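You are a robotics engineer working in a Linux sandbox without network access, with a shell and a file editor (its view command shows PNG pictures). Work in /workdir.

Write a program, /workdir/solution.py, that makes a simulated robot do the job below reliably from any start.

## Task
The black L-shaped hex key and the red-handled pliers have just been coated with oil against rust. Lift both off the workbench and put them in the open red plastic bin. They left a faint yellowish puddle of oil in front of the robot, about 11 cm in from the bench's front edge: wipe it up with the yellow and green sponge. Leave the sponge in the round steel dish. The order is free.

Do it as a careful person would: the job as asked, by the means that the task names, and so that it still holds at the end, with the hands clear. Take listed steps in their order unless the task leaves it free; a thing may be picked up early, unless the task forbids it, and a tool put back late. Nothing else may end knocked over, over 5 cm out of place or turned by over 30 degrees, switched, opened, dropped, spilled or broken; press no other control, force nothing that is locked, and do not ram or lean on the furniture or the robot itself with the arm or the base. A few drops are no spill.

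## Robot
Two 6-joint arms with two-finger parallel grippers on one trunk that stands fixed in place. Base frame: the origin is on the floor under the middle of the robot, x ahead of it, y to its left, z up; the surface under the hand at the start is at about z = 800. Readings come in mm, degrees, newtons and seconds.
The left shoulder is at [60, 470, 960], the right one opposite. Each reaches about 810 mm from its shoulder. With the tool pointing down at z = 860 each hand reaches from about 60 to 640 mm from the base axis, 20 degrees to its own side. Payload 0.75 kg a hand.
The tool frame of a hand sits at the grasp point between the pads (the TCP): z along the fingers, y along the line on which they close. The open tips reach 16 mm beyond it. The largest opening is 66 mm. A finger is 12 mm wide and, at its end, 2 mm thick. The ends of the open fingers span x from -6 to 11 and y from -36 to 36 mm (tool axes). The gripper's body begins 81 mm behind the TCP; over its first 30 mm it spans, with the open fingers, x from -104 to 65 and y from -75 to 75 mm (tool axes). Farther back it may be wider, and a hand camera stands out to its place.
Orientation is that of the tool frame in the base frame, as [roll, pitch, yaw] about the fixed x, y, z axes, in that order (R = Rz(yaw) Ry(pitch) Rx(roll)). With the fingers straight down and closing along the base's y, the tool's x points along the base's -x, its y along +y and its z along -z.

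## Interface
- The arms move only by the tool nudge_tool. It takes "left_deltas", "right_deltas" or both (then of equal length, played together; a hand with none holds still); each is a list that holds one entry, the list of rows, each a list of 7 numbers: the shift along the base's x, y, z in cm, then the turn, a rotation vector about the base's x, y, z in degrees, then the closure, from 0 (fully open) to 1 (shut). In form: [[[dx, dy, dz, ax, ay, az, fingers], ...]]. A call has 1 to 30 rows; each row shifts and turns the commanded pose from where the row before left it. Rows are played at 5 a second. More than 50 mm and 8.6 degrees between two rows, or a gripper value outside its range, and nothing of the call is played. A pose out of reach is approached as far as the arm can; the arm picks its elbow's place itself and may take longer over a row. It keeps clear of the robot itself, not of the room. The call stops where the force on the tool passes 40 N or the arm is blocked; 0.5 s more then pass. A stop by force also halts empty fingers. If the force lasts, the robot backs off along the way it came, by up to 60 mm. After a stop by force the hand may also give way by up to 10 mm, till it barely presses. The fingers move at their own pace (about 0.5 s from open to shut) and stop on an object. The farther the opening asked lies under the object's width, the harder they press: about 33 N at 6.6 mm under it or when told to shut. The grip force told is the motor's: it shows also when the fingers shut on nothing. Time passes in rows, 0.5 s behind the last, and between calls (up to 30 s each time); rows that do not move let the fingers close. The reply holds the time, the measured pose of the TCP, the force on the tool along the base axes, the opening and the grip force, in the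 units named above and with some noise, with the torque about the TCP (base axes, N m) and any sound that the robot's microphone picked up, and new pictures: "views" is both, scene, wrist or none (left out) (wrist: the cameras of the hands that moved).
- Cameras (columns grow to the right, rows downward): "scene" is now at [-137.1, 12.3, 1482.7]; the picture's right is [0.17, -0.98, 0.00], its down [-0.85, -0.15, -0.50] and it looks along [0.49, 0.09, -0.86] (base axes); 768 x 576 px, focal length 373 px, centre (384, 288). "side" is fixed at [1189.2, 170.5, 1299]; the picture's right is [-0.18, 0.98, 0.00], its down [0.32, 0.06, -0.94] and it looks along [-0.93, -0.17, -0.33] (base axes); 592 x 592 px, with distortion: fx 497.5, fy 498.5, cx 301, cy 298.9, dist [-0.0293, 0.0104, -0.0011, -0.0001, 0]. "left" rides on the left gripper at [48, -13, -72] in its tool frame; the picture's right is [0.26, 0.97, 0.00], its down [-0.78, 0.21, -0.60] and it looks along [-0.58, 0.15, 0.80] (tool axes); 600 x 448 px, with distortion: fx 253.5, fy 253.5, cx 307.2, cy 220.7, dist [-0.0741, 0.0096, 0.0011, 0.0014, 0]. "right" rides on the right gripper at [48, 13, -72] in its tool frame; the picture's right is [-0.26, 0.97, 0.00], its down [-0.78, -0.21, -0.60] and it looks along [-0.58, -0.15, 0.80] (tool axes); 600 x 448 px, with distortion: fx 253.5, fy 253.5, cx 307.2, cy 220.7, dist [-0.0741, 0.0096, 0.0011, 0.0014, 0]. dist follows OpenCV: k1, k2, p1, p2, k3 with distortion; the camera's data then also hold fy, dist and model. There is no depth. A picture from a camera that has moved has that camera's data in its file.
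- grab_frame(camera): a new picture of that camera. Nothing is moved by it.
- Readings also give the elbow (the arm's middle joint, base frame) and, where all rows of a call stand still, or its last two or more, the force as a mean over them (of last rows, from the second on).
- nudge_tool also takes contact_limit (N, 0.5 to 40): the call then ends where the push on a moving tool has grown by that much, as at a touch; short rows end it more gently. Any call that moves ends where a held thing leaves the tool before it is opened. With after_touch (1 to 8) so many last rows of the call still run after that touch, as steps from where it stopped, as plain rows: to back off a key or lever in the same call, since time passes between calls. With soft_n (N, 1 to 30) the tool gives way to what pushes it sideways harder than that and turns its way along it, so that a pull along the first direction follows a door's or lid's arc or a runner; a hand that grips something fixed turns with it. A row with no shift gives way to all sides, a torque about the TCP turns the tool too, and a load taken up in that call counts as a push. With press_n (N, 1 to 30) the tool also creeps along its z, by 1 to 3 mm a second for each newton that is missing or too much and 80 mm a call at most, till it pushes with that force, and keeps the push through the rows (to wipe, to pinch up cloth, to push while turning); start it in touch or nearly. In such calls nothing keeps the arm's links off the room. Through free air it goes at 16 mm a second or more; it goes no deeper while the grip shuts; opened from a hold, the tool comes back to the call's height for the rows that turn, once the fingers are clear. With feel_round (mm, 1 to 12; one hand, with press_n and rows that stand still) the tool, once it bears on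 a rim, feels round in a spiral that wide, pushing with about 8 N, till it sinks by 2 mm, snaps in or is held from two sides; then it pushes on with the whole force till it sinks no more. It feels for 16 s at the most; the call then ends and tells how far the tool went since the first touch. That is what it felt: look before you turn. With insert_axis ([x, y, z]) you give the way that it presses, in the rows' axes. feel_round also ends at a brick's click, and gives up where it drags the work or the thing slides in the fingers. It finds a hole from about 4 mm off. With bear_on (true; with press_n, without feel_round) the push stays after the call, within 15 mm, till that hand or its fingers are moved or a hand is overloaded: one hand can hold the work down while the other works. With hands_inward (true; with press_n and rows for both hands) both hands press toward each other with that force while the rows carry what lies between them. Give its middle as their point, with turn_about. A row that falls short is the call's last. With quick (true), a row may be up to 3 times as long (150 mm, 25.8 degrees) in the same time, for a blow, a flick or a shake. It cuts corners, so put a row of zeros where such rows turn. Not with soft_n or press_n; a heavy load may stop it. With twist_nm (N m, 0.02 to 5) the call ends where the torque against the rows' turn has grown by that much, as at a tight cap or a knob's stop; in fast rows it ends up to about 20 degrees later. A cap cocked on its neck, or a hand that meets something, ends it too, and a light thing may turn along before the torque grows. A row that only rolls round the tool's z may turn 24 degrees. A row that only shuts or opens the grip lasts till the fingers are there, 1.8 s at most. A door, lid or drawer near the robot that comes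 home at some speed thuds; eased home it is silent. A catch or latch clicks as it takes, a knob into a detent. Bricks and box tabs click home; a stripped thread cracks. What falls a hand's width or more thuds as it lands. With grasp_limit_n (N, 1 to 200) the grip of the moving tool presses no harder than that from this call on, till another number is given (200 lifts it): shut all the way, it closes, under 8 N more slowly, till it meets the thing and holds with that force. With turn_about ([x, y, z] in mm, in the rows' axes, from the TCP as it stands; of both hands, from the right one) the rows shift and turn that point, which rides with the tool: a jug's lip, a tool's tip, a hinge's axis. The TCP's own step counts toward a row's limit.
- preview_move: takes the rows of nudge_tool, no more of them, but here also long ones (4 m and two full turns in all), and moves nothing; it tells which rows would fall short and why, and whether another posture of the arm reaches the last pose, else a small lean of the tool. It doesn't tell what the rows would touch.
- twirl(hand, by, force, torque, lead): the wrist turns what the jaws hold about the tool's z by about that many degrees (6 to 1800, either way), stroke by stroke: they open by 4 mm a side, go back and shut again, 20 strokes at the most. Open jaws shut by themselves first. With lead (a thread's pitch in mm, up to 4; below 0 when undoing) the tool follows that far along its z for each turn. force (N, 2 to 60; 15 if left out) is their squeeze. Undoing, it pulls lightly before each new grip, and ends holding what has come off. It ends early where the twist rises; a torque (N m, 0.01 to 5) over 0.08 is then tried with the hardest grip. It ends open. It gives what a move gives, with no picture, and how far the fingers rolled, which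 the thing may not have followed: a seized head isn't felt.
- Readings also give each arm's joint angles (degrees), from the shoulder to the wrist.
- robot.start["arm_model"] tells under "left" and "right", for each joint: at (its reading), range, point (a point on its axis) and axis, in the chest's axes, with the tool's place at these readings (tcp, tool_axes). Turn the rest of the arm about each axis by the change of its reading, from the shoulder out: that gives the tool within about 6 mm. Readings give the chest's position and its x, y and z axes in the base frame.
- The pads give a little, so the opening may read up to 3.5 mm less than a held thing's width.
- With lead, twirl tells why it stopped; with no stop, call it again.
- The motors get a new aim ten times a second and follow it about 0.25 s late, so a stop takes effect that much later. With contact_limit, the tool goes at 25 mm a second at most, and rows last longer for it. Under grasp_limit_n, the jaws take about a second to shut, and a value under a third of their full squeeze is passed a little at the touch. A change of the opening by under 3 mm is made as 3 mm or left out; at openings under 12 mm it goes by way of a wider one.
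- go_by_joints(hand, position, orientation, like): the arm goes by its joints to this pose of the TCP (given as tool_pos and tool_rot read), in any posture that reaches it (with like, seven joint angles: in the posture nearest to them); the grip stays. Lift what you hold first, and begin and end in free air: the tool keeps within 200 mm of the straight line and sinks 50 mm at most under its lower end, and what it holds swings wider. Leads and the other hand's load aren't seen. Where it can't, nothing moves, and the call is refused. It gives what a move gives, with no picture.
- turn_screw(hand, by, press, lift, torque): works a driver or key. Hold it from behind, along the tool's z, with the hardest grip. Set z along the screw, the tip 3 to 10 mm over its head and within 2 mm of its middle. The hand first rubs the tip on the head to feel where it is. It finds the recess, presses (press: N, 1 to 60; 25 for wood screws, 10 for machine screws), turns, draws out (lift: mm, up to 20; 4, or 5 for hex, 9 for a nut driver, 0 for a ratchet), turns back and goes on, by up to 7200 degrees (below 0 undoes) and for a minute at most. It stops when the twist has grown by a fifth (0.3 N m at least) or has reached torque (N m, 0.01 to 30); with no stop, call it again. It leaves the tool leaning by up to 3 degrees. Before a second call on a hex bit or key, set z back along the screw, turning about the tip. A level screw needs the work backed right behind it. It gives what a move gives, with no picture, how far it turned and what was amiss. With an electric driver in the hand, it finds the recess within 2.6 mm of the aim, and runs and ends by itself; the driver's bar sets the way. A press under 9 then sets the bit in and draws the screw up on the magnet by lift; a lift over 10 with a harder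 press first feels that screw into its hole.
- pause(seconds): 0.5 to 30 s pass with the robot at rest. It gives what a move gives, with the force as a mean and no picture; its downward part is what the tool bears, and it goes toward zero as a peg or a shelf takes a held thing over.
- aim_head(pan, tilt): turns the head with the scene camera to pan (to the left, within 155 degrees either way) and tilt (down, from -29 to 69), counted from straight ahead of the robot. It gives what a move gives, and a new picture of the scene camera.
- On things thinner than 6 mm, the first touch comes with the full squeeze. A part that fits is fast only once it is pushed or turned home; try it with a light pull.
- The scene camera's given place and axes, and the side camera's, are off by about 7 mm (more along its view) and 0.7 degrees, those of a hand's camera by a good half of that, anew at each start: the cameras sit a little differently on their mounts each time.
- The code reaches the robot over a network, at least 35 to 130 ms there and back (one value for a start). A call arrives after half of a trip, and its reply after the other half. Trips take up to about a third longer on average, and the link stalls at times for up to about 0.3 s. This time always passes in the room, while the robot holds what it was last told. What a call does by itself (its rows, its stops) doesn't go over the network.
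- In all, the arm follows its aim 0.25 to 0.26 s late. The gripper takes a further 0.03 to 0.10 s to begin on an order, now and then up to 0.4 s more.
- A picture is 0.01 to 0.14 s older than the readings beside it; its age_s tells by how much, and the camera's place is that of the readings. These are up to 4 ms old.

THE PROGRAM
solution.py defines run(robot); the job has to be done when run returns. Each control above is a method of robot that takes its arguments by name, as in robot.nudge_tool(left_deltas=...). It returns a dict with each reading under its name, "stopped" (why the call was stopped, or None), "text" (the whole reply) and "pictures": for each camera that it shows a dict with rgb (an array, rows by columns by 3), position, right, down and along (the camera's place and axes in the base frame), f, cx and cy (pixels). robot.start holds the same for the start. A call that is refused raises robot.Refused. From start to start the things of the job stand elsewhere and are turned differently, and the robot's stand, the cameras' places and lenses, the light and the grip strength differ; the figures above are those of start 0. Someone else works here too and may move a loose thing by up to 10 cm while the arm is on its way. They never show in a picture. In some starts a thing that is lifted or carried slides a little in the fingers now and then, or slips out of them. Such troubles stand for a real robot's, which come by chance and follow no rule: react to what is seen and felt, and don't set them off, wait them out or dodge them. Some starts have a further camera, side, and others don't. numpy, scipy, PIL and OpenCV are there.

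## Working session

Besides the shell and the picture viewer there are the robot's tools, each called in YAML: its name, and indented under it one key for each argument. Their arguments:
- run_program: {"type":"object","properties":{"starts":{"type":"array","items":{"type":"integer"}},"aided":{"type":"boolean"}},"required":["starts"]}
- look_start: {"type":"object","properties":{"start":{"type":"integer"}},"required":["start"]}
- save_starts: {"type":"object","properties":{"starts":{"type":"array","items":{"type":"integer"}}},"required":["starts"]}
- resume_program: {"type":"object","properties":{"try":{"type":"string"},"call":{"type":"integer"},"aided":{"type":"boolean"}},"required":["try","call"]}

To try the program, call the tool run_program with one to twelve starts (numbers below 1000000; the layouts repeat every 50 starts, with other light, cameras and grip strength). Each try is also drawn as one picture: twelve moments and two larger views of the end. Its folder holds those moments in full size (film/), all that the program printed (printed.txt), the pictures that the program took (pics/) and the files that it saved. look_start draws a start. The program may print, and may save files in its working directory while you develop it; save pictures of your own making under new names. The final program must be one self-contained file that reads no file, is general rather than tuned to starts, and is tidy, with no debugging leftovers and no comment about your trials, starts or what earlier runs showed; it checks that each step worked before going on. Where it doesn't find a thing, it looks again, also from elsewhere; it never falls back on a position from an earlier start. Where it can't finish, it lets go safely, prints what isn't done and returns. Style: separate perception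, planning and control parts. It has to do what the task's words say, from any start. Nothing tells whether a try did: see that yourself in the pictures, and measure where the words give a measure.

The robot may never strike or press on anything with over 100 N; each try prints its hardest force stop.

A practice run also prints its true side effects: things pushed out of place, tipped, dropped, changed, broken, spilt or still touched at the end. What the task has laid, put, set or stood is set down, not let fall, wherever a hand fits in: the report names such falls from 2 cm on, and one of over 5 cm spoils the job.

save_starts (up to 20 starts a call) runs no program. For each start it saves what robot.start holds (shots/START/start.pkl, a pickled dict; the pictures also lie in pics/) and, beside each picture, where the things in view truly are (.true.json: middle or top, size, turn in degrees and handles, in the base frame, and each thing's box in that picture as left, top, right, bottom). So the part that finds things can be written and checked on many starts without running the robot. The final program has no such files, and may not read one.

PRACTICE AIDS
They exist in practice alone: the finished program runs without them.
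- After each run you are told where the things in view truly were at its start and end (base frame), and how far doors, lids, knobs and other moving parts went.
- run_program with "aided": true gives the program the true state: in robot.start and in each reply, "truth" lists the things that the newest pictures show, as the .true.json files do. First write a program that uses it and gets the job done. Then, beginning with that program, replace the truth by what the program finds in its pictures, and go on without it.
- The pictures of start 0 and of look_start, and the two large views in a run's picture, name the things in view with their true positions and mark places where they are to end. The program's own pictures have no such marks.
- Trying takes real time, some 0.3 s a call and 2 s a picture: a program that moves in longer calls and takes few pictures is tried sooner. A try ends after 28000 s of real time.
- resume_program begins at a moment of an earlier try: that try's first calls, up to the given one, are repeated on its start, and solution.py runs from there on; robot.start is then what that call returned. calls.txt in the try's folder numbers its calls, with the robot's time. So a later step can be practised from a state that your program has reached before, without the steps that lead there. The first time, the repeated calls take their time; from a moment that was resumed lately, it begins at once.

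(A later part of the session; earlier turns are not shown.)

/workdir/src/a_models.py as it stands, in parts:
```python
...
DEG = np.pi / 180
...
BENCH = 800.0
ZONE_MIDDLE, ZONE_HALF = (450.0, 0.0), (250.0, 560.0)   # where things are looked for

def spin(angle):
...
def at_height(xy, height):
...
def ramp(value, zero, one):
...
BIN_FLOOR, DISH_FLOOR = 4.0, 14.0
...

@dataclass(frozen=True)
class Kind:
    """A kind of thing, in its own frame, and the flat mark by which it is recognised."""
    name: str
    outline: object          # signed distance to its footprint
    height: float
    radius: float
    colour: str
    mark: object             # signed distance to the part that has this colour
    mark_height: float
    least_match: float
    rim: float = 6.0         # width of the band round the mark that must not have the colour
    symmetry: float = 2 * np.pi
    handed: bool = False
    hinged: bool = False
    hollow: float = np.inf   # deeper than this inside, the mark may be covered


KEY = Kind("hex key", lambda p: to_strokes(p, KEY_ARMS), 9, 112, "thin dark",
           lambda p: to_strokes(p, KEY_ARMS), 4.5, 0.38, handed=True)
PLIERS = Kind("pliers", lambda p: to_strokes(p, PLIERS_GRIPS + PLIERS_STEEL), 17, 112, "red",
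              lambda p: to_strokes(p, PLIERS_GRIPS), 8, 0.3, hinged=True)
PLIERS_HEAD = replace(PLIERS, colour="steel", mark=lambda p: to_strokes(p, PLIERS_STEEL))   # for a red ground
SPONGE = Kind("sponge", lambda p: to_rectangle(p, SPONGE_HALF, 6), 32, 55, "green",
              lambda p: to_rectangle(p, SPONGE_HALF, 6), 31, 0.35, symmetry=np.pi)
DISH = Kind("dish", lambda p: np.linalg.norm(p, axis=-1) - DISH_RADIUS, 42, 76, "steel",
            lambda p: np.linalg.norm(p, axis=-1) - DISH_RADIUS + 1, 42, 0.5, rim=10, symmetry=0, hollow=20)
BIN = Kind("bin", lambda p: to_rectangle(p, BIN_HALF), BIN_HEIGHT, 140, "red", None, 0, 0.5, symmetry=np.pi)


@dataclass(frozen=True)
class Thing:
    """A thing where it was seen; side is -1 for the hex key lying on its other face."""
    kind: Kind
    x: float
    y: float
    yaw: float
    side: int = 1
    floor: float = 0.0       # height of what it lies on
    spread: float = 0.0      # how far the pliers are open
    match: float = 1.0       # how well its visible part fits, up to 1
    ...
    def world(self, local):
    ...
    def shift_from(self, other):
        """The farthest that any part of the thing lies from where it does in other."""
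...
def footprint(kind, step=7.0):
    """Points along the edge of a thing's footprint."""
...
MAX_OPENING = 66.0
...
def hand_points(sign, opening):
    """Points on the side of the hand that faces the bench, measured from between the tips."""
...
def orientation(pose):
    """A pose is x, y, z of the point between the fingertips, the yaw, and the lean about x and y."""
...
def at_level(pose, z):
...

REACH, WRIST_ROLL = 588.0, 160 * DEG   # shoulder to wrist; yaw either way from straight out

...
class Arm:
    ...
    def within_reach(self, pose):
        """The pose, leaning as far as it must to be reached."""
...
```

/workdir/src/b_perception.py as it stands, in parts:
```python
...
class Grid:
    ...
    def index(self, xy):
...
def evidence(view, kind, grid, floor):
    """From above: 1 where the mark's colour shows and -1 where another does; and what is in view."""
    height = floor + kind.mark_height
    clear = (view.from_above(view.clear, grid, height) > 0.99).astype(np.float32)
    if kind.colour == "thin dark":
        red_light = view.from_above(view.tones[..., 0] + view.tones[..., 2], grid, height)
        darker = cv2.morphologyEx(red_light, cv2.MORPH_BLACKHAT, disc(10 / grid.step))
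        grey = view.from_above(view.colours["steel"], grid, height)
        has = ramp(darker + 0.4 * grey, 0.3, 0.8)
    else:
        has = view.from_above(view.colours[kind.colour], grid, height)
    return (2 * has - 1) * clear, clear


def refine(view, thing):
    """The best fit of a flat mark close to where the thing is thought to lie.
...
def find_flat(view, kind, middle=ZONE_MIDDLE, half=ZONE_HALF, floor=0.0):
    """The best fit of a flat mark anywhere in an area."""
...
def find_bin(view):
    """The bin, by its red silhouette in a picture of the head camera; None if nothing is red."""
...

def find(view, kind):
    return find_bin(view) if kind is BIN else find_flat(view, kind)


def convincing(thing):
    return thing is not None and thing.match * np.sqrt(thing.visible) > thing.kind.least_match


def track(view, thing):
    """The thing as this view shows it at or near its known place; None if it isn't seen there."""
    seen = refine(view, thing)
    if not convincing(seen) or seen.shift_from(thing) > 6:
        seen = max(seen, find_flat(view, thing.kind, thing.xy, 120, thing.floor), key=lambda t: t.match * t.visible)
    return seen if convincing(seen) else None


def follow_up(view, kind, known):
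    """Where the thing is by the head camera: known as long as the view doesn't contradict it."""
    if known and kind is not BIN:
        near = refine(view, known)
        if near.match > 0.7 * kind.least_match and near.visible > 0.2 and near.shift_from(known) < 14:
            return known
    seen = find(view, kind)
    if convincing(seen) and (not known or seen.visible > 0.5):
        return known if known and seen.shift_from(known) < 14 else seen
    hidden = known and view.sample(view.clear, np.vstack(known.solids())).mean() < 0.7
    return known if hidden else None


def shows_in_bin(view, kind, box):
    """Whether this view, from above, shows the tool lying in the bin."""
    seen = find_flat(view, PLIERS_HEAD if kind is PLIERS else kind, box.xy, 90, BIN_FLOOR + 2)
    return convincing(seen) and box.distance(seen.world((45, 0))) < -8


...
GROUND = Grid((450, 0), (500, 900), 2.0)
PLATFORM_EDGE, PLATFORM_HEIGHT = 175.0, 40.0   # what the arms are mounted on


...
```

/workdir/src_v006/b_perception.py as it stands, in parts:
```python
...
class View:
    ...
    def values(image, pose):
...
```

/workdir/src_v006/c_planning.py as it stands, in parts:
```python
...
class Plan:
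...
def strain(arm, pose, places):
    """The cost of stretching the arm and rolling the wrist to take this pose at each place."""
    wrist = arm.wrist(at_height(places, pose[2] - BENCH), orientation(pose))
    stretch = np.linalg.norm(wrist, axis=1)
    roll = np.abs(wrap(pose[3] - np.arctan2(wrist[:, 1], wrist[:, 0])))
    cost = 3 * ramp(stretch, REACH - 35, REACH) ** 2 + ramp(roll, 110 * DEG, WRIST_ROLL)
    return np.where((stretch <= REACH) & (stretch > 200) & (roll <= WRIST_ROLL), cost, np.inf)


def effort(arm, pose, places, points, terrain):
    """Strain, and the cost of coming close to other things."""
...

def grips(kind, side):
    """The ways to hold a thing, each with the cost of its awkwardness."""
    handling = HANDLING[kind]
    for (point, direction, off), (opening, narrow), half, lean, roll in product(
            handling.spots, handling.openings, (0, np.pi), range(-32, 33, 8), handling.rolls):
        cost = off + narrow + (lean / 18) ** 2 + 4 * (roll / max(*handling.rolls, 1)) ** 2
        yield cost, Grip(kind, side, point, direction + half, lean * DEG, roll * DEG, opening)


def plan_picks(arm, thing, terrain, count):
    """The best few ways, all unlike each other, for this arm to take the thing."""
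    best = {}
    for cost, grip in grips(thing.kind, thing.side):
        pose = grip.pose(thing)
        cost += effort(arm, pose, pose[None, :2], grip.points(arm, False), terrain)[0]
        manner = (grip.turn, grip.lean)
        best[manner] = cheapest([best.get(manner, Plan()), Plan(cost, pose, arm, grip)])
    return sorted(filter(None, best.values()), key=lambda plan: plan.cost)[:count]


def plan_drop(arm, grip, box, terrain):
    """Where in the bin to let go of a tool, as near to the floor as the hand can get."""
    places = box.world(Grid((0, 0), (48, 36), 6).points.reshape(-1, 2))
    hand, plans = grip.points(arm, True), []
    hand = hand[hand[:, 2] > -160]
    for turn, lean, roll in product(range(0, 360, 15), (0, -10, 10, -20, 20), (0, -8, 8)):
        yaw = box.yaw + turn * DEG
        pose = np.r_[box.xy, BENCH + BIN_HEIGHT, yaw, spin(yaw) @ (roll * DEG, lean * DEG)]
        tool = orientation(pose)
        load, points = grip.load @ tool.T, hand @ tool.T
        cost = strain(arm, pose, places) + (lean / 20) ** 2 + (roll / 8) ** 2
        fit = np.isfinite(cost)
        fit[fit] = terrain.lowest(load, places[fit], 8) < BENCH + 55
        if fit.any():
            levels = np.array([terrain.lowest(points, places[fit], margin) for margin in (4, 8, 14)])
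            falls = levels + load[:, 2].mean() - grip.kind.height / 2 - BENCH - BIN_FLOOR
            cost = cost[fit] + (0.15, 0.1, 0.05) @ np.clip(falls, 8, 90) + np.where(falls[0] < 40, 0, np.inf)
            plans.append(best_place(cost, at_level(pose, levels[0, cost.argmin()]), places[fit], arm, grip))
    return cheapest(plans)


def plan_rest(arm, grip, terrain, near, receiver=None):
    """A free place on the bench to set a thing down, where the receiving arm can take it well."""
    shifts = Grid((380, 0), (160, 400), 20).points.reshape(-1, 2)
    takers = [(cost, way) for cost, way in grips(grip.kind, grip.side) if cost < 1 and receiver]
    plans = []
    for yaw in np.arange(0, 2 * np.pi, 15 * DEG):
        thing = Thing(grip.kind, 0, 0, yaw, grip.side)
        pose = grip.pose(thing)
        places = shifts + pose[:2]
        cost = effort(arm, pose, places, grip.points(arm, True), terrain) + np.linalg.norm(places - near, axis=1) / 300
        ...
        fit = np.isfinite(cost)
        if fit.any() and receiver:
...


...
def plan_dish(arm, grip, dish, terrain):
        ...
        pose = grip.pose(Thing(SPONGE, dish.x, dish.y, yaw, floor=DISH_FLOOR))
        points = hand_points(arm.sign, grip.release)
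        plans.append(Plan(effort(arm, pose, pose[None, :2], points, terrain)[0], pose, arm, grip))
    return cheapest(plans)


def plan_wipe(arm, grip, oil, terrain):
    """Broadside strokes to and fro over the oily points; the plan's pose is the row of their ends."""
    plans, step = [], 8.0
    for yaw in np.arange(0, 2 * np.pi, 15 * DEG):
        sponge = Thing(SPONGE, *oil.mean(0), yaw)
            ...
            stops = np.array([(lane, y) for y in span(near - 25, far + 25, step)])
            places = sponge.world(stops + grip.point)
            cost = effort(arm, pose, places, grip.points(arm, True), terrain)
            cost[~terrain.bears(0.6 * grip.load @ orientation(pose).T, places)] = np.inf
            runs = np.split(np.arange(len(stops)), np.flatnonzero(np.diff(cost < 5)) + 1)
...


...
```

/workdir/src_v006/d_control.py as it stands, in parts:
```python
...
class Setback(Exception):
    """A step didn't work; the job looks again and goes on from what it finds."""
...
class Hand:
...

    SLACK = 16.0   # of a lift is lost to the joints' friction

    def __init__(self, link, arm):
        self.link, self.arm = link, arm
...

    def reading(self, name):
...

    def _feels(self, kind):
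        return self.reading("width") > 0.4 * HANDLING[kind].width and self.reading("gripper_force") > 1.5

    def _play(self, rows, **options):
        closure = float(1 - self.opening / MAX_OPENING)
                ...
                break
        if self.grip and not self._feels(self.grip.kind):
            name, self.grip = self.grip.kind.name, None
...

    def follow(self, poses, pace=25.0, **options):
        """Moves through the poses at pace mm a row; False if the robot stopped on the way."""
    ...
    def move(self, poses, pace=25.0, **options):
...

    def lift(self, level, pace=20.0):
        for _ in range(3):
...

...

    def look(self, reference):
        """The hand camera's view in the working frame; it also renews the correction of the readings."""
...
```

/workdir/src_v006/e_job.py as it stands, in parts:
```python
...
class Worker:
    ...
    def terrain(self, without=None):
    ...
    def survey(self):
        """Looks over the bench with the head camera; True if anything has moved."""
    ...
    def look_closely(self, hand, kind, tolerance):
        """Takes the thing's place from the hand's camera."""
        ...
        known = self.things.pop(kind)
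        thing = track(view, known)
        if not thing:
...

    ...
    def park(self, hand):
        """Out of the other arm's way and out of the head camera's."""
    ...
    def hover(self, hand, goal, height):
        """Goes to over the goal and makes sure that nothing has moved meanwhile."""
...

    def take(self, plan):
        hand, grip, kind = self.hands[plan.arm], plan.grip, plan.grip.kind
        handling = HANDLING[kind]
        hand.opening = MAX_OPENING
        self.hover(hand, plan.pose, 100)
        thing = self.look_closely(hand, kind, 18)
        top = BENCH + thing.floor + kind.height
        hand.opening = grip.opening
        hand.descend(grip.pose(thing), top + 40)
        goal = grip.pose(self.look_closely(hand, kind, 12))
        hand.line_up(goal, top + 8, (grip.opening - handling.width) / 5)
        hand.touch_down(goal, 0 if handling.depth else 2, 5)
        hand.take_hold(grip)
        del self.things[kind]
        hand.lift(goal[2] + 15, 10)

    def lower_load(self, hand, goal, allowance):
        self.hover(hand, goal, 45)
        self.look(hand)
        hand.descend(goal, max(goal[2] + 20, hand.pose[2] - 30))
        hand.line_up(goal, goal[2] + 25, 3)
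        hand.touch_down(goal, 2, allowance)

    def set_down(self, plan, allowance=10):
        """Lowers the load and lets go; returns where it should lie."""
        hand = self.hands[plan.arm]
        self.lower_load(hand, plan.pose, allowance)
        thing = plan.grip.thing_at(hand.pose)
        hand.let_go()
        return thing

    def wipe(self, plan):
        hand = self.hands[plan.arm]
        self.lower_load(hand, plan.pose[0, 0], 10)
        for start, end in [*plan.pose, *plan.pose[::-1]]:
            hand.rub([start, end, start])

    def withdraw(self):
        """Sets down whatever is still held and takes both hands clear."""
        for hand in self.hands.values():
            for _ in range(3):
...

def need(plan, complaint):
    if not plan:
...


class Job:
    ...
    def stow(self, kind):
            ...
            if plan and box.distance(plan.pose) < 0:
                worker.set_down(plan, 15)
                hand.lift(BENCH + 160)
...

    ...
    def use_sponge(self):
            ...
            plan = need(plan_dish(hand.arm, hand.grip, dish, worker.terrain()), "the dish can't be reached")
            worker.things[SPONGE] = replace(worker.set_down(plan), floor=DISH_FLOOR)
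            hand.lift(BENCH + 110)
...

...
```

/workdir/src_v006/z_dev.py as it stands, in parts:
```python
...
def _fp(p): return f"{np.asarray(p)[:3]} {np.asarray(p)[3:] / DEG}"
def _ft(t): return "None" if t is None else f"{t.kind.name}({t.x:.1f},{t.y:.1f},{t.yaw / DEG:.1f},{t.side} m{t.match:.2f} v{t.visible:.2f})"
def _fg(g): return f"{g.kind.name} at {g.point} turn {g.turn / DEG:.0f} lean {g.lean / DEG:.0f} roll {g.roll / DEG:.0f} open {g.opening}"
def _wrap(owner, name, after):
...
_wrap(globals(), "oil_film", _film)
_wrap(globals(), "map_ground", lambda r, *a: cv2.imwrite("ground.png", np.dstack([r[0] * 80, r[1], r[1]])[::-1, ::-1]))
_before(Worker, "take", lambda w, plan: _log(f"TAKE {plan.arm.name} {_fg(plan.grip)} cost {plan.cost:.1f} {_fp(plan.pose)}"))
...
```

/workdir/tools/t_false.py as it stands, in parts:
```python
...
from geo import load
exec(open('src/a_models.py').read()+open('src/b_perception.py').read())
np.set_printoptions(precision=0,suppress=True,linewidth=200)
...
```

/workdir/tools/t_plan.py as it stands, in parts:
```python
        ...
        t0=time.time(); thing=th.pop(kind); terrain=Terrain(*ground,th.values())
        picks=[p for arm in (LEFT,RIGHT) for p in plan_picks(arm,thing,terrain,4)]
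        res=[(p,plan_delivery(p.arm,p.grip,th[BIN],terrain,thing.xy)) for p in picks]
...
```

View /workdir/view/a.png

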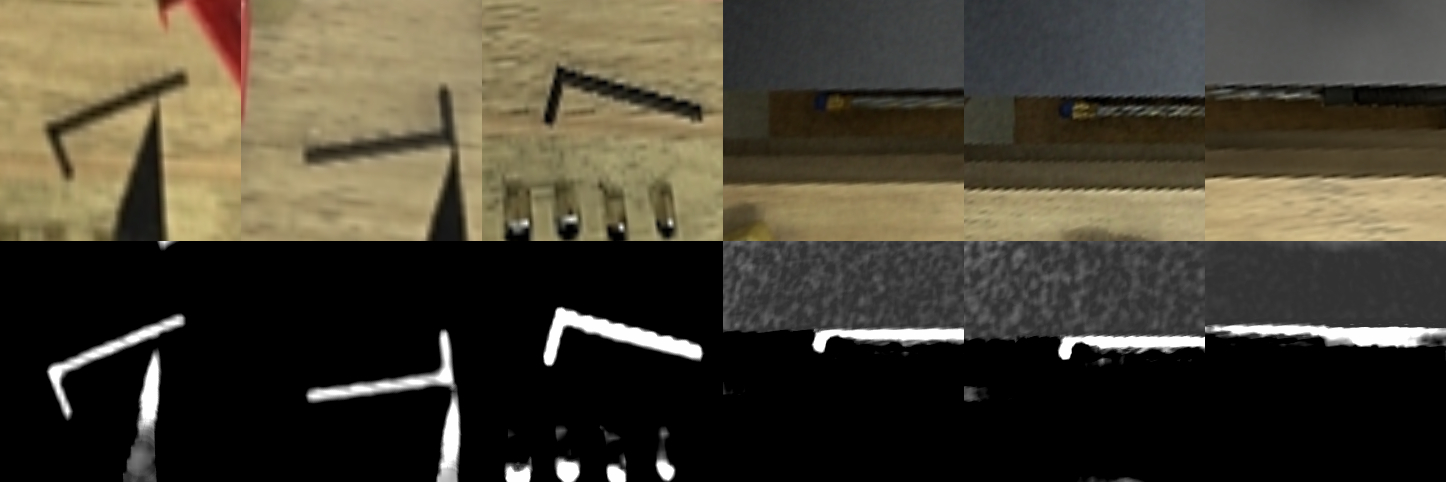

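```bash
cd /workdir && python3 - <<'E'
def sub(p, pairs):
    s=open(p).read()
    for a,b in pairs:
        if isinstance(a,tuple):
            i=s.index(a[0]); j=s.index(a[1],i) if a[1] else len(s); s=s[:i]+b+s[j:]
        else:
            assert a in s, (p,a); s=s.replace(a,b)
    open(p,'w').write(s)
open('tools/sub.py','w').write('''def sub(p, pairs):
    s=open(p).read()
    for a,b in pairs:
        if isinstance(a,tuple):
            i=s.index(a[0]); j=s.index(a[1],i) if a[1] else len(s); s=s[:i]+b+s[j:]
        else:
            assert a in s, (p,a); s=s.replace(a,b)
    open(p,'w').write(s)
''')
sub('src/a_models.py',[
('4.5, 0.38, handed=True)','4.5, 0.48, handed=True)'),
('''ZONE_MIDDLE, ZONE_HALF =''','''PLATFORM_EDGE, PLATFORM_HEIGHT = 175.0, 40.0            # what the arms are mounted on
ZONE_MIDDLE, ZONE_HALF ='''),
('REACH, WRIST_ROLL = 588.0','REACH, WRIST_ROLL = 585.0'),
])
sub('src/b_perception.py',[
('PLATFORM_EDGE, PLATFORM_HEIGHT = 175.0, 40.0   # what the arms are mounted on\n',''),
('''        has = ramp(darker + 0.4 * grey, 0.3, 0.8)
''','''        off_platform = grid.points[..., 0] > PLATFORM_EDGE + 35
        has = (ramp(darker + 0.4 * grey, 0.3, 0.8) * off_platform).astype(np.float32)
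'''),
(('def find(view, kind):','def shows_in_bin'),'''def convincing(thing):
    return thing is not None and thing.match * np.sqrt(thing.visible) > thing.kind.least_match


def track(view, known, middle=ZONE_MIDDLE, half=ZONE_HALF):
    """A known flat thing as this view shows it; known if its place isn't in view, None if it is gone."""
    near, other = refine(view, known), find_flat(view, known.kind, middle, half, known.floor)
    hidden = near.visible < 0.2
    if convincing(other) and other.shift_from(near) > 5 and (hidden or other.match > near.match + 0.1):
        return other
    return known if hidden else near if near.match > 0.7 * known.kind.least_match else None


def follow_up(view, kind, known):
    """Where the thing is by the head camera: known as long as the view doesn't contradict it."""
    if known and kind is not BIN:
        seen = track(view, known)
    else:
        seen = find_bin(view) if kind is BIN else find_flat(view, kind)
        if not convincing(seen) or (known and seen.visible < 0.5):
            seen = known
    return known if known and seen and seen.shift_from(known) < 12 else seen


'''),
])
sub('src/c_planning.py',[
(('@dataclass(frozen=True)\nclass Handling','@dataclass(frozen=True)\nclass Plan'),'''@dataclass(frozen=True)
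class Hold:
    """A part by which a thing may be held, in the thing's frame."""
    point: tuple
    cost: float
    openings: tuple            # of the fingers on the way in, each with its cost
    widths: tuple              # between which the fingers should come to rest
    release: float             # opening that lets it go
    rolls: tuple = (0,)
    direction: float = 0.0
    squeeze: float = 0.0       # opening that is asked for
    height: float = 0.0        # of the fingertips over the thing's underside
    most_spread: float = np.inf


KEY_HOLD = Hold((42, 0), 0, ((38, 0), (24, 1.5)), (5, 13), 22, (0, -8, 8, -16, 16))
SPONGE_HOLD = Hold((0, 0), 0, ((66, 0),), (20, 36), 66, squeeze=22, height=13)
HOLDS = {
    KEY: [replace(KEY_HOLD, point=(x, 0), cost=cost) for x, cost in ((42, 0), (28, 0.6), (58, 0.6), (75, 2.5))]
    + [replace(KEY_HOLD, point=(0, 22), cost=4, direction=np.pi / 2)],
    PLIERS: [Hold((-14, 0), 0, ((66, 0),), (38, 53), 58, (0, -4, 4), most_spread=8 * DEG),
             Hold((10, 0), 5, ((66, 0),), (20, 48), 54, (0, -4, 4))],
    SPONGE: [replace(SPONGE_HOLD, point=(x, 0), cost=cost) for x, cost in ((0, 0), (-12, 1), (12, 1))],
}


@dataclass(frozen=True)
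class Grip:
    """A way to hold a thing."""
    kind: Kind
    side: int
    hold: Hold
    turn: float
    lean: float        # about the line on which the fingers close
    roll: float
    opening: float

    def pose(self, thing):
        """The hand's pose that holds the thing so while it lies flat."""
        yaw = thing.yaw + self.turn
        corner = 5 * abs(np.sin(self.lean)) + self.opening / 2 * abs(np.sin(self.roll))
        height = thing.floor + max(self.hold.height, corner)
        return np.r_[thing.world(self.hold.point), BENCH + height, yaw, spin(yaw) @ (self.roll, self.lean)]

    def in_hand(self, local, height):
        """Points of the held thing in tool axes, measured from between the fingertips."""
        thing = Thing(self.kind, 0, 0, 0, self.side)
        pose = self.pose(thing)
        return (at_height(thing.world(local), height) - pose[:3]) @ orientation(pose)

    @cached_property
    def load(self):
        return np.vstack([self.in_hand(footprint(self.kind), height) for height in (0, self.kind.height)])

    def points(self, arm, loaded):
        if not loaded:
            return hand_points(arm.sign, self.opening)
        return np.vstack([self.load, hand_points(arm.sign, self.hold.release)])

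    def thing_at(self, pose):
        """Where the held thing lies if the hand lets go in this pose."""
        origin, ahead = self.in_hand([(0, 0), (1, 0)], 0) @ orientation(pose).T + pose[:3]
        return Thing(self.kind, *origin[:2], np.arctan2(*(ahead - origin)[1::-1]), self.side)


'''),
('3 * ramp(stretch, REACH - 35, REACH) ** 2','4 * ramp(stretch, REACH - 60, REACH) ** 2'),
(('def grips(kind, side):','def plan_picks'),'''def grips(thing):
    """The ways to hold a thing, each with the cost of its awkwardness."""
    for hold in HOLDS[thing.kind]:
        for (opening, narrow), half, lean, roll in product(hold.openings, (0, np.pi), range(-32, 33, 8), hold.rolls):
            cost = hold.cost + narrow + (lean / 18) ** 2 + 4 * (roll / max(*hold.rolls, 1)) ** 2
            if thing.spread <= hold.most_spread:
                yield cost, Grip(thing.kind, thing.side, hold, hold.direction + half, lean * DEG, roll * DEG, opening)


'''),
('grips(thing.kind, thing.side):\n        pose','grips(thing):\n        pose'),
('''            falls = levels + load[:, 2].mean() - grip.kind.height / 2 - BENCH - BIN_FLOOR
            cost = cost[fit] + (0.15, 0.1, 0.05) @ np.clip(falls, 8, 90) + np.where(falls[0] < 40, 0, np.inf)
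''','''            falls = levels + load[:, 2].mean() - grip.kind.height / 2 - BENCH - BIN_FLOOR
            gap = levels[0] + load[:, 2].min() - BENCH - BIN_FLOOR
            cost = cost[fit] + (0.15, 0.1, 0.05) @ np.clip(falls, 8, 90) + 0.12 * gap
            cost[falls[0] > 35] = np.inf
'''),
('for cost, way in grips(grip.kind, grip.side) if cost < 1 and receiver]','for cost, way in grips(Thing(grip.kind, 0, 0, 0, grip.side))\n              if cost < 1 and receiver]'),
('hand_points(arm.sign, grip.release)\n        plans.append(Plan(effort','hand_points(arm.sign, grip.hold.release)\n        plans.append(Plan(effort'),
('''    plans, step = [], 8.0
''','''    plans, step, sinking = [], 8.0, 9.0
    points = np.vstack([grip.load, hand_points(arm.sign, grip.hold.squeeze) + (0, 0, sinking)])
'''),
('''            places = sponge.world(stops + grip.point)
            cost = effort(arm, pose, places, grip.points(arm, True), terrain)
''','''            places = sponge.world(stops + grip.hold.point)
            cost = effort(arm, pose, places, points, terrain)
'''),
])
sub('src/d_control.py',[
('''    SLACK = 16.0   # of a lift is lost to the joints' friction
''','''    SLACK = 16.0     # of a lift is lost to the joints' friction
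    FRICTION = 6.0   # N that a hand reads as upward push while it sinks through free air
'''),
(('    def _feels(','    def _play('),'''    def _holds(self):
        return self.reading("width") > 3.5 and self.reading("gripper_force") > 1.5

'''),
('not self._feels(self.grip.kind)','not self._holds()'),
(('    def lift(','    def look('),'''    def lift(self, level):
        """Straight up; near the bench in short steps, since the hand swerves as its joints come loose."""
        spot = self.pose
        for _ in range(12):
            if self.pose[2] < min(level - 5, BENCH + 60):
                self.follow([at_level(spot, self.pose[2] + 12)], 8)
        for _ in range(3):
            if self.pose[2] < level - 5:
                self.move([self.arm.within_reach(at_level(spot, level + self.SLACK))], 20)

    def sink(self, goal, level, tolerance=np.inf):
        """Down over the goal in short steps, each taking out the error that is left.

        Ends at the level, within tolerance of the goal's line, or where something bears the hand."""
        free = self.FRICTION
        for _ in range(30):
            before = self.pose[2]
            if before < level + 1.5 and np.linalg.norm(self.pose[:2] - goal[:2]) < tolerance or before < level - 4:
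                return
            step = np.clip(before - level + 1, 0.5, 15)
            self.move([self.arm.within_reach(at_level(goal, before - step))], 8)
            push = self.reading("ft_force")[2]
            if before - self.pose[2] > 0.7 * step:
                free = max(free, push)
            elif push > free + 6:
                return

    def descend(self, goal, level, allowance, tolerance=np.inf):
        """Sinks to the level, or to a touch that comes no more than allowance above it."""
        self.sink(goal, level, tolerance)
        if self.pose[2] > level + allowance:
            raise Setback(f"the {self.arm.name} hand met something on its way down")

    def rub(self, poses):
        return self.follow([at_level(pose, self.pose[2]) for pose in poses], 15, press_n=3, insert_axis=[0, 0, -1])

    def take_hold(self, grip):
        self.opening = grip.hold.squeeze
        for _ in range(2):
            self._play(np.zeros((4, 6)))
        if not (self._holds() and grip.hold.widths[0] < self.reading("width") < grip.hold.widths[1]):
            self.open(grip.opening)
            raise Setback(f"the fingers missed the {grip.kind.name}")
        self.grip = grip

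    def open(self, opening):
        self.opening, self.grip = opening, None
        self._play(np.zeros((4, 6)))

'''),
])
sub('src/e_job.py',[
('thing = track(view, known)','thing = track(view, known, known.xy, 120)'),
(('    def take(self','def need('),'''    def take(self, plan):
        hand, grip, kind = self.hands[plan.arm], plan.grip, plan.grip.kind
        hand.opening = MAX_OPENING
        self.hover(hand, plan.pose, 100)
        thing = self.look_closely(hand, kind, 14)
        top = BENCH + thing.floor + kind.height
        hand.opening = grip.opening
        for height in (45, 16):
            hand.descend(grip.pose(thing), top + height, 8)
            thing = self.look_closely(hand, kind, 10)
        goal = grip.pose(thing)
        hand.descend(goal, top + 5, 6, 1.5)
        hand.descend(goal, goal[2] - (0 if grip.hold.height else 3), 8)
        hand.take_hold(grip)
        del self.things[kind]
        hand.lift(goal[2] + 20)

    def lower_load(self, hand, goal):
        """Brings the load to just over the goal."""
        self.hover(hand, goal, 45)
        self.look(hand)
        hand.descend(goal, goal[2] + 28, 8, 3)
        if self.survey():
            raise Setback("something on the bench has moved")

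    def set_down(self, plan):
        """Lowers the load as far as it goes and lets go; returns where it should lie."""
        hand = self.hands[plan.arm]
        self.lower_load(hand, plan.pose)
        hand.descend(plan.pose, plan.pose[2] - 12, 26)
        thing = plan.grip.thing_at(hand.pose)
        hand.open(plan.grip.hold.release)
        return thing

    def wipe(self, plan):
        hand, first = self.hands[plan.arm], plan.pose[0, 0]
        self.lower_load(hand, first)
        hand.descend(first, first[2] - 2, 14)
        stops = 0
        for start, end in [*plan.pose, *plan.pose[::-1], *plan.pose]:
            while not hand.rub([start, end, start]):
                stops += 1
                if stops > 3:
                    raise Setback(f"the wiping was stopped: {self.link.reply['stopped']}")

    def withdraw(self):
        """Sets down whatever is still held and takes both hands clear."""
        for hand in self.hands.values():
            for _ in range(3):
                with suppress(Setback):
                    if hand.grip:
                        plan = need(plan_rest(hand.arm, hand.grip, self.terrain(), hand.pose[:2]), "no place is free")
                        self.things[plan.grip.kind] = self.set_down(plan)
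                    self.park(hand)


'''),
('worker.set_down(plan, 15)','worker.set_down(plan)'),
])
sub('src/z_dev.py',[
('at {g.point}','at {g.hold.point}'),
('{t.side} m','{t.side}{" s%.0f" % (t.spread / DEG) if t.spread else ""} m'),
('np.dstack([r[0] * 80, r[1], r[1]])[::-1, ::-1]','np.clip(np.dstack([r[0] * 80, r[1], r[1]]), 0, 255).astype(np.uint8)[::-1, ::-1]'),
])
sub('tools/t_plan.py',[('{g.point}','{g.hold.point}'),('terrain,4)]','terrain,5)]')])
E
./build.sh z_dev; (python3 tools/t_plan.py $(seq 0 14) > /tmp/p1.txt 2>&1 &) ; python3 tools/t_plan.py $(seq 15 29) > /tmp/p2.txt 2>&1; sleep 20; cat /tmp/p1.txt /tmp/p2.txt | sed 's/\. / /g; s/  */ /g'
```

```text
 0 | l (42, 0) t0 l-16 r0 o38 c0.8 -> 6.3 bin [365 322 824.] [384 0 0.] 3s | r (-14, 0) t0 l0 r0 o66 c0.0 -> 16.6 relay [280 6 800.] [90 0 0.] 1s | r (0, 0) t0 l0 r0 o66 c0.0 wipe 0.0 dish 0.0 0s
 1 | l (42, 0) t180 l-8 r16 o38 c4.7 -> 3.3 bin [369 304 818.] [36 6 -8.] 1s | l (-14, 0) t180 l16 r0 o66 c3.9 -> 11.6 bin [358 297 834.] [-84 0 0.] 1s | r (0, 0) t0 l-8 r0 o66 c0.2 wipe 0.0 dish 0.0 0s
 2 | l (28, 0) t180 l16 r8 o38 c3.5 -> 5.9 bin [355 280 829.] [11 -8 -2.] 2s | l (-14, 0) t0 l32 r0 o66 c5.7 -> 9.8 bin [344 284 840.] [-109 9 -3.] 1s | r (0, 0) t180 l0 r0 o66 c0.0 wipe 0.0 dish 0.0 0s
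 3 | r (75, 0) t180 l-16 r8 o38 c7.1 -> 11.6 bin [366 56 854.] [-89 20 -8.] 1s | r (-14, 0) t0 l0 r0 o66 c0.5 -> 20.5 relay [ 260 -114 800.] [90 0 0.] 1s | r (0, 0) t0 l-8 r0 o66 c0.7 wipe 2.0 dish 0.0 0s
 4 | l (58, 0) t0 l-16 r8 o38 c7.3 -> 3.9 bin [388 241 813.] [389 12 -5.] 2s | r (-14, 0) t0 l0 r0 o66 c0.0 -> 16.6 relay [264 6 800.] [105 0 0.] 1s | r (0, 0) t180 l0 r0 o66 c0.0 wipe 0.1 dish 0.0 0s
 5 | l (42, 0) t180 l-16 r8 o38 c2.5 -> 3.6 bin [358 289 817.] [-44 -7 -7.] 2s | r (-14, 0) t0 l0 r0 o66 c0.0 -> 16.6 relay [280 6 800.] [90 0 0.] 1s | r (0, 0) t180 l0 r0 o66 c0.0 wipe 0.0 dish 0.0 0s
 6 | l (58, 0) t180 l-24 r-8 o38 c5.9 -> 5.5 bin [389 212 834.] [-91 0 0.] 2s | r (-14, 0) t0 l-8 r0 o66 c0.4 -> 16.6 relay [296 6 801.] [75 8 -2.] 1s | r (0, 0) t180 l0 r0 o66 c0.0 wipe 0.1 dish 0.0 0s
 7 | l (42, 0) t0 l-16 r-8 o38 c2.5 -> 6.0 bin [293 177 826.] [3 0 0.] 2s | r (-14, 0) t0 l0 r0 o66 c0.5 -> 16.9 relay [310 -30 800.] [135 0 0.] 1s | r (0, 0) t180 l0 r0 o66 c0.0 wipe 0.0 dish 0.0 0s
 8 | l (42, 0) t180 l-8 r-8 o38 c2.5 -> 2.8 bin [353 311 810.] [56 8 -6.] 2s | l (-14, 0) t180 l16 r0 o66 c3.9 -> 11.9 bin [331 327 834.] [-64 0 0.] 1s | r (0, 0) t0 l-8 r0 o66 c0.2 wipe 0.0 dish 0.0 0s
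 9 | l (0, 22) t90 l-16 r0 o38 c5.0 -> 2.4 bin [304 327 812.] [65 0 0.] 2s | r (-14, 0) t0 l0 r0 o66 c0.0 -> 16.6 relay [280 6 800.] [90 0 0.] 1s | r (0, 0) t180 l0 r0 o66 c0.0 wipe 0.0 dish 0.0 0s
10 | l (58, 0) t0 l-16 r0 o38 c2.7 -> 3.7 bin [320 138 810.] [289 -7 -11.] 1s | r (-14, 0) t180 l0 r0 o66 c0.0 -> 16.8 relay [287 -32 800.] [300 0 0.] 1s | r (0, 0) t180 l-8 r0 o66 c0.2 wipe 1.0 dish 0.0 0s
11 | l (42, 0) t180 l-16 r16 o38 c7.5 -> 3.8 bin [339 264 820.] [387 12 -5.] 1s | r (-14, 0) t180 l-8 r0 o66 c0.7 -> 16.6 relay [280 -6 801.] [450 8 -0.] 1s | r (0, 0) t180 l-8 r0 o66 c0.2 wipe 1.0 dish 0.0 0s
12 | l (42, 0) t180 l-16 r0 o38 c1.2 -> 3.2 bin [309 176 810.] [36 6 -8.] 1s | r (-14, 0) t180 l0 r0 o66 c0.0 -> 18.0 relay [310 -70 800.] [315 0 0.] 1s | r (0, 0) t180 l-8 r0 o66 c0.2 wipe 1.4 dish 0.0 0s
13 | l (58, 0) t0 l24 r8 o38 c6.6 -> 5.3 bin [357 178 823.] [-23 -3 12.] 2s | r (-14, 0) t0 l-8 r0 o66 c0.2 -> 16.8 relay [264 -14 801.] [105 8 2.] 1s | r (0, 0) t180 l0 r0 o66 c0.0 wipe 0.0 dish 0.0 0s
14 | l (42, 0) t180 l-8 r0 o38 c0.7 -> 3.6 bin [323 239 807.] [298 -9 -5.] 2s | l (-14, 0) t180 l16 r0 o66 c3.9 -> 11.9 bin [329 251 834.] [-2 0 0.] 1s | r (0, 0) t0 l-8 r0 o66 c0.2 wipe 0.0 dish 0.0 0s
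15 | l (42, 0) t180 l-16 r0 o38 c1.3 -> 2.7 bin [374 276 810.] [379 3 -9.] 3s | r (-14, 0) t180 l0 r0 o66 c0.0 -> 16.5 relay [264 -6 800.] [435 0 0.] 1s | r (0, 0) t180 l-8 r0 o66 c0.2 wipe 1.1 dish 0.0 0s
16 | l (58, 0) t0 l0 r0 o38 c1.4 -> 4.0 bin [319 222 815.] [48 7 -7.] 2s | l (-14, 0) t0 l16 r0 o66 c2.9 -> 9.6 bin [300 241 834.] [-72 0 0.] 1s | r (0, 0) t180 l-16 r0 o66 c0.8 wipe 1.9 dish 0.5 0s
17 | l (42, 0) t180 l-16 r8 o38 c4.9 -> 3.5 bin [398 248 817.] [63 9 -5.] 1s | r (-14, 0) t0 l-8 r0 o66 c0.4 -> 16.6 relay [296 6 801.] [75 8 -2.] 1s | r (0, 0) t0 l-8 r0 o66 c0.2 wipe 0.0 dish 0.0 0s
18 | l (0, 22) t90 l-32 r8 o38 c9.9 -> 2.8 bin [379 217 822.] [-138 0 0.] 1s | r (-14, 0) t0 l0 r0 o66 c0.0 -> 16.8 relay [280 6 800.] [90 0 0.] 1s | r (0, 0) t0 l0 r0 o66 c0.0 wipe 0.0 dish 0.0 0s
19 | l (0, 22) t90 l-16 r0 o38 c5.5 -> 2.4 bin [292 280 812.] [-8 0 0.] 2s | r (-14, 0) t180 l0 r0 o66 c0.0 -> 16.5 relay [280 -6 800.] [450 0 0.] 1s | r (0, 0) t180 l-8 r0 o66 c0.2 wipe 0.5 dish 0.5 0s
20 | l (42, 0) t180 l-8 r0 o38 c0.7 -> 3.6 bin [330 273 807.] [-92 -10 0.] 2s | l (-14, 0) t180 l16 r0 o66 c3.9 -> 11.9 bin [321 293 834.] [-32 0 0.] 1s | r (0, 0) t180 l-8 r0 o66 c0.2 wipe 0.0 dish 0.0 0s
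21 | l (0, 22) t270 l-8 r0 o38 c6.0 -> 2.4 bin [316 156 806.] [-97 0 0.] 2s | r (-14, 0) t0 l0 r0 o66 c0.0 -> 16.9 relay [313 -28 800.] [300 0 0.] 1s | r (0, 0) t180 l0 r0 o66 c0.0 wipe 0.1 dish 0.0 0s
22 | l (28, 0) t0 l-24 r8 o38 c4.1 -> 7.6 bin [310 340 828.] [44 13 -2.] 2s | r (-14, 0) t180 l-8 r0 o66 c0.2 -> 16.4 relay [310 10 801.] [405 6 -6.] 1s | r (0, 0) t180 l-16 r0 o66 c0.8 wipe 1.2 dish 0.5 0s
23 | l (42, 0) t180 l-8 r-8 o38 c1.2 -> 3.0 bin [346 307 810.] [-59 -9 -5.] 2s | r (-14, 0) t0 l-16 r0 o66 c1.9 -> 16.5 relay [350 30 801.] [ 45 11 -11.] 1s | r (0, 0) t180 l-8 r0 o66 c0.2 wipe 0.4 dish 0.0 0s
24 | l (58, 0) t0 l0 r-16 o38 c10.4 -> 4.0 bin [367 155 814.] [61 -4 -7.] 1s | r (-14, 0) t180 l0 r0 o66 c0.2 -> 16.9 relay [260 -46 800.] [450 0 0.] 1s | r (0, 0) t180 l-16 r0 o66 c0.8 wipe 0.7 dish 0.5 0s
25 | l (58, 0) t0 l-16 r16 o38 c8.1 -> 3.9 bin [437 248 816.] [264 -11 -7.] 2s | r (-14, 0) t0 l-16 r0 o66 c1.6 -> 16.7 relay [350 30 801.] [ 45 11 -11.] 1s | r (0, 0) t180 l-8 r0 o66 c0.2 wipe 0.1 dish 0.0 0s
26 | l (58, 0) t0 l32 r-8 o38 c7.5 -> 6.2 bin [361 238 832.] [ 23 -11 6.] 2s | r (-14, 0) t0 l-8 r0 o66 c0.4 -> 16.6 relay [296 6 801.] [75 8 -2.] 1s | r (0, 0) t180 l0 r0 o66 c0.0 wipe 0.1 dish 0.0 0s
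27 | l (58, 0) t0 l24 r-8 o38 c6.2 -> 5.5 bin [360 195 823.] [ 9 -9 9.] 2s | r (-14, 0) t0 l0 r0 o66 c0.0 -> 16.7 relay [287 -32 800.] [120 0 0.] 1s | r (0, 0) t0 l0 r0 o66 c0.0 wipe 0.1 dish 0.0 0s
28 | l (42, 0) t180 l-8 r0 o38 c1.1 -> 3.0 bin [319 276 807.] [-71 -9 -3.] 2s | l (-14, 0) t180 l16 r0 o66 c3.9 -> 11.9 bin [339 284 834.] [-11 0 0.] 1s | r (0, 0) t180 l-8 r0 o66 c0.2 wipe 0.0 dish 0.0 0s
29 | l (42, 0) t180 l-16 r0 o38 c0.8 -> 2.9 bin [382 345 810.] [72 10 -3.] 2s | l (-14, 0) t0 l-24 r0 o66 c5.0 -> 13.8 bin [377 332 838.] [-48 -7 -7.] 1s | r (0, 0) t180 l-8 r0 o66 c0.2 wipe 0.8 dish 0.2 0s
```

```bash
cd /workdir; ls; wc -l src/*; cat build.sh
```

```text
build.sh
pics
runs
shots
solution.py
src
src_v006
start0
tools
view
  313 src/a_models.py
  407 src/b_perception.py
  284 src/c_planning.py
  169 src/d_control.py
  302 src/e_job.py
   64 src/z_dev.py
   28 src/z_sponge.py
 1567 total
#!/bin/bash
# build.sh [extra files]: concatenates the parts into solution.py
cd /workdir
python3 - "$@" <<'P'
import sys
parts=['a_models','b_perception','c_planning','d_control','e_job']
s="\n\n\n".join(open(f'src/{p}.py').read().strip('\n') for p in parts)+"\n"
for f in sys.argv[1:]: s+=open(f'src/{f}.py').read()
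open('solution.py','w').write(s)
compile(s,'solution.py','exec')
P
```

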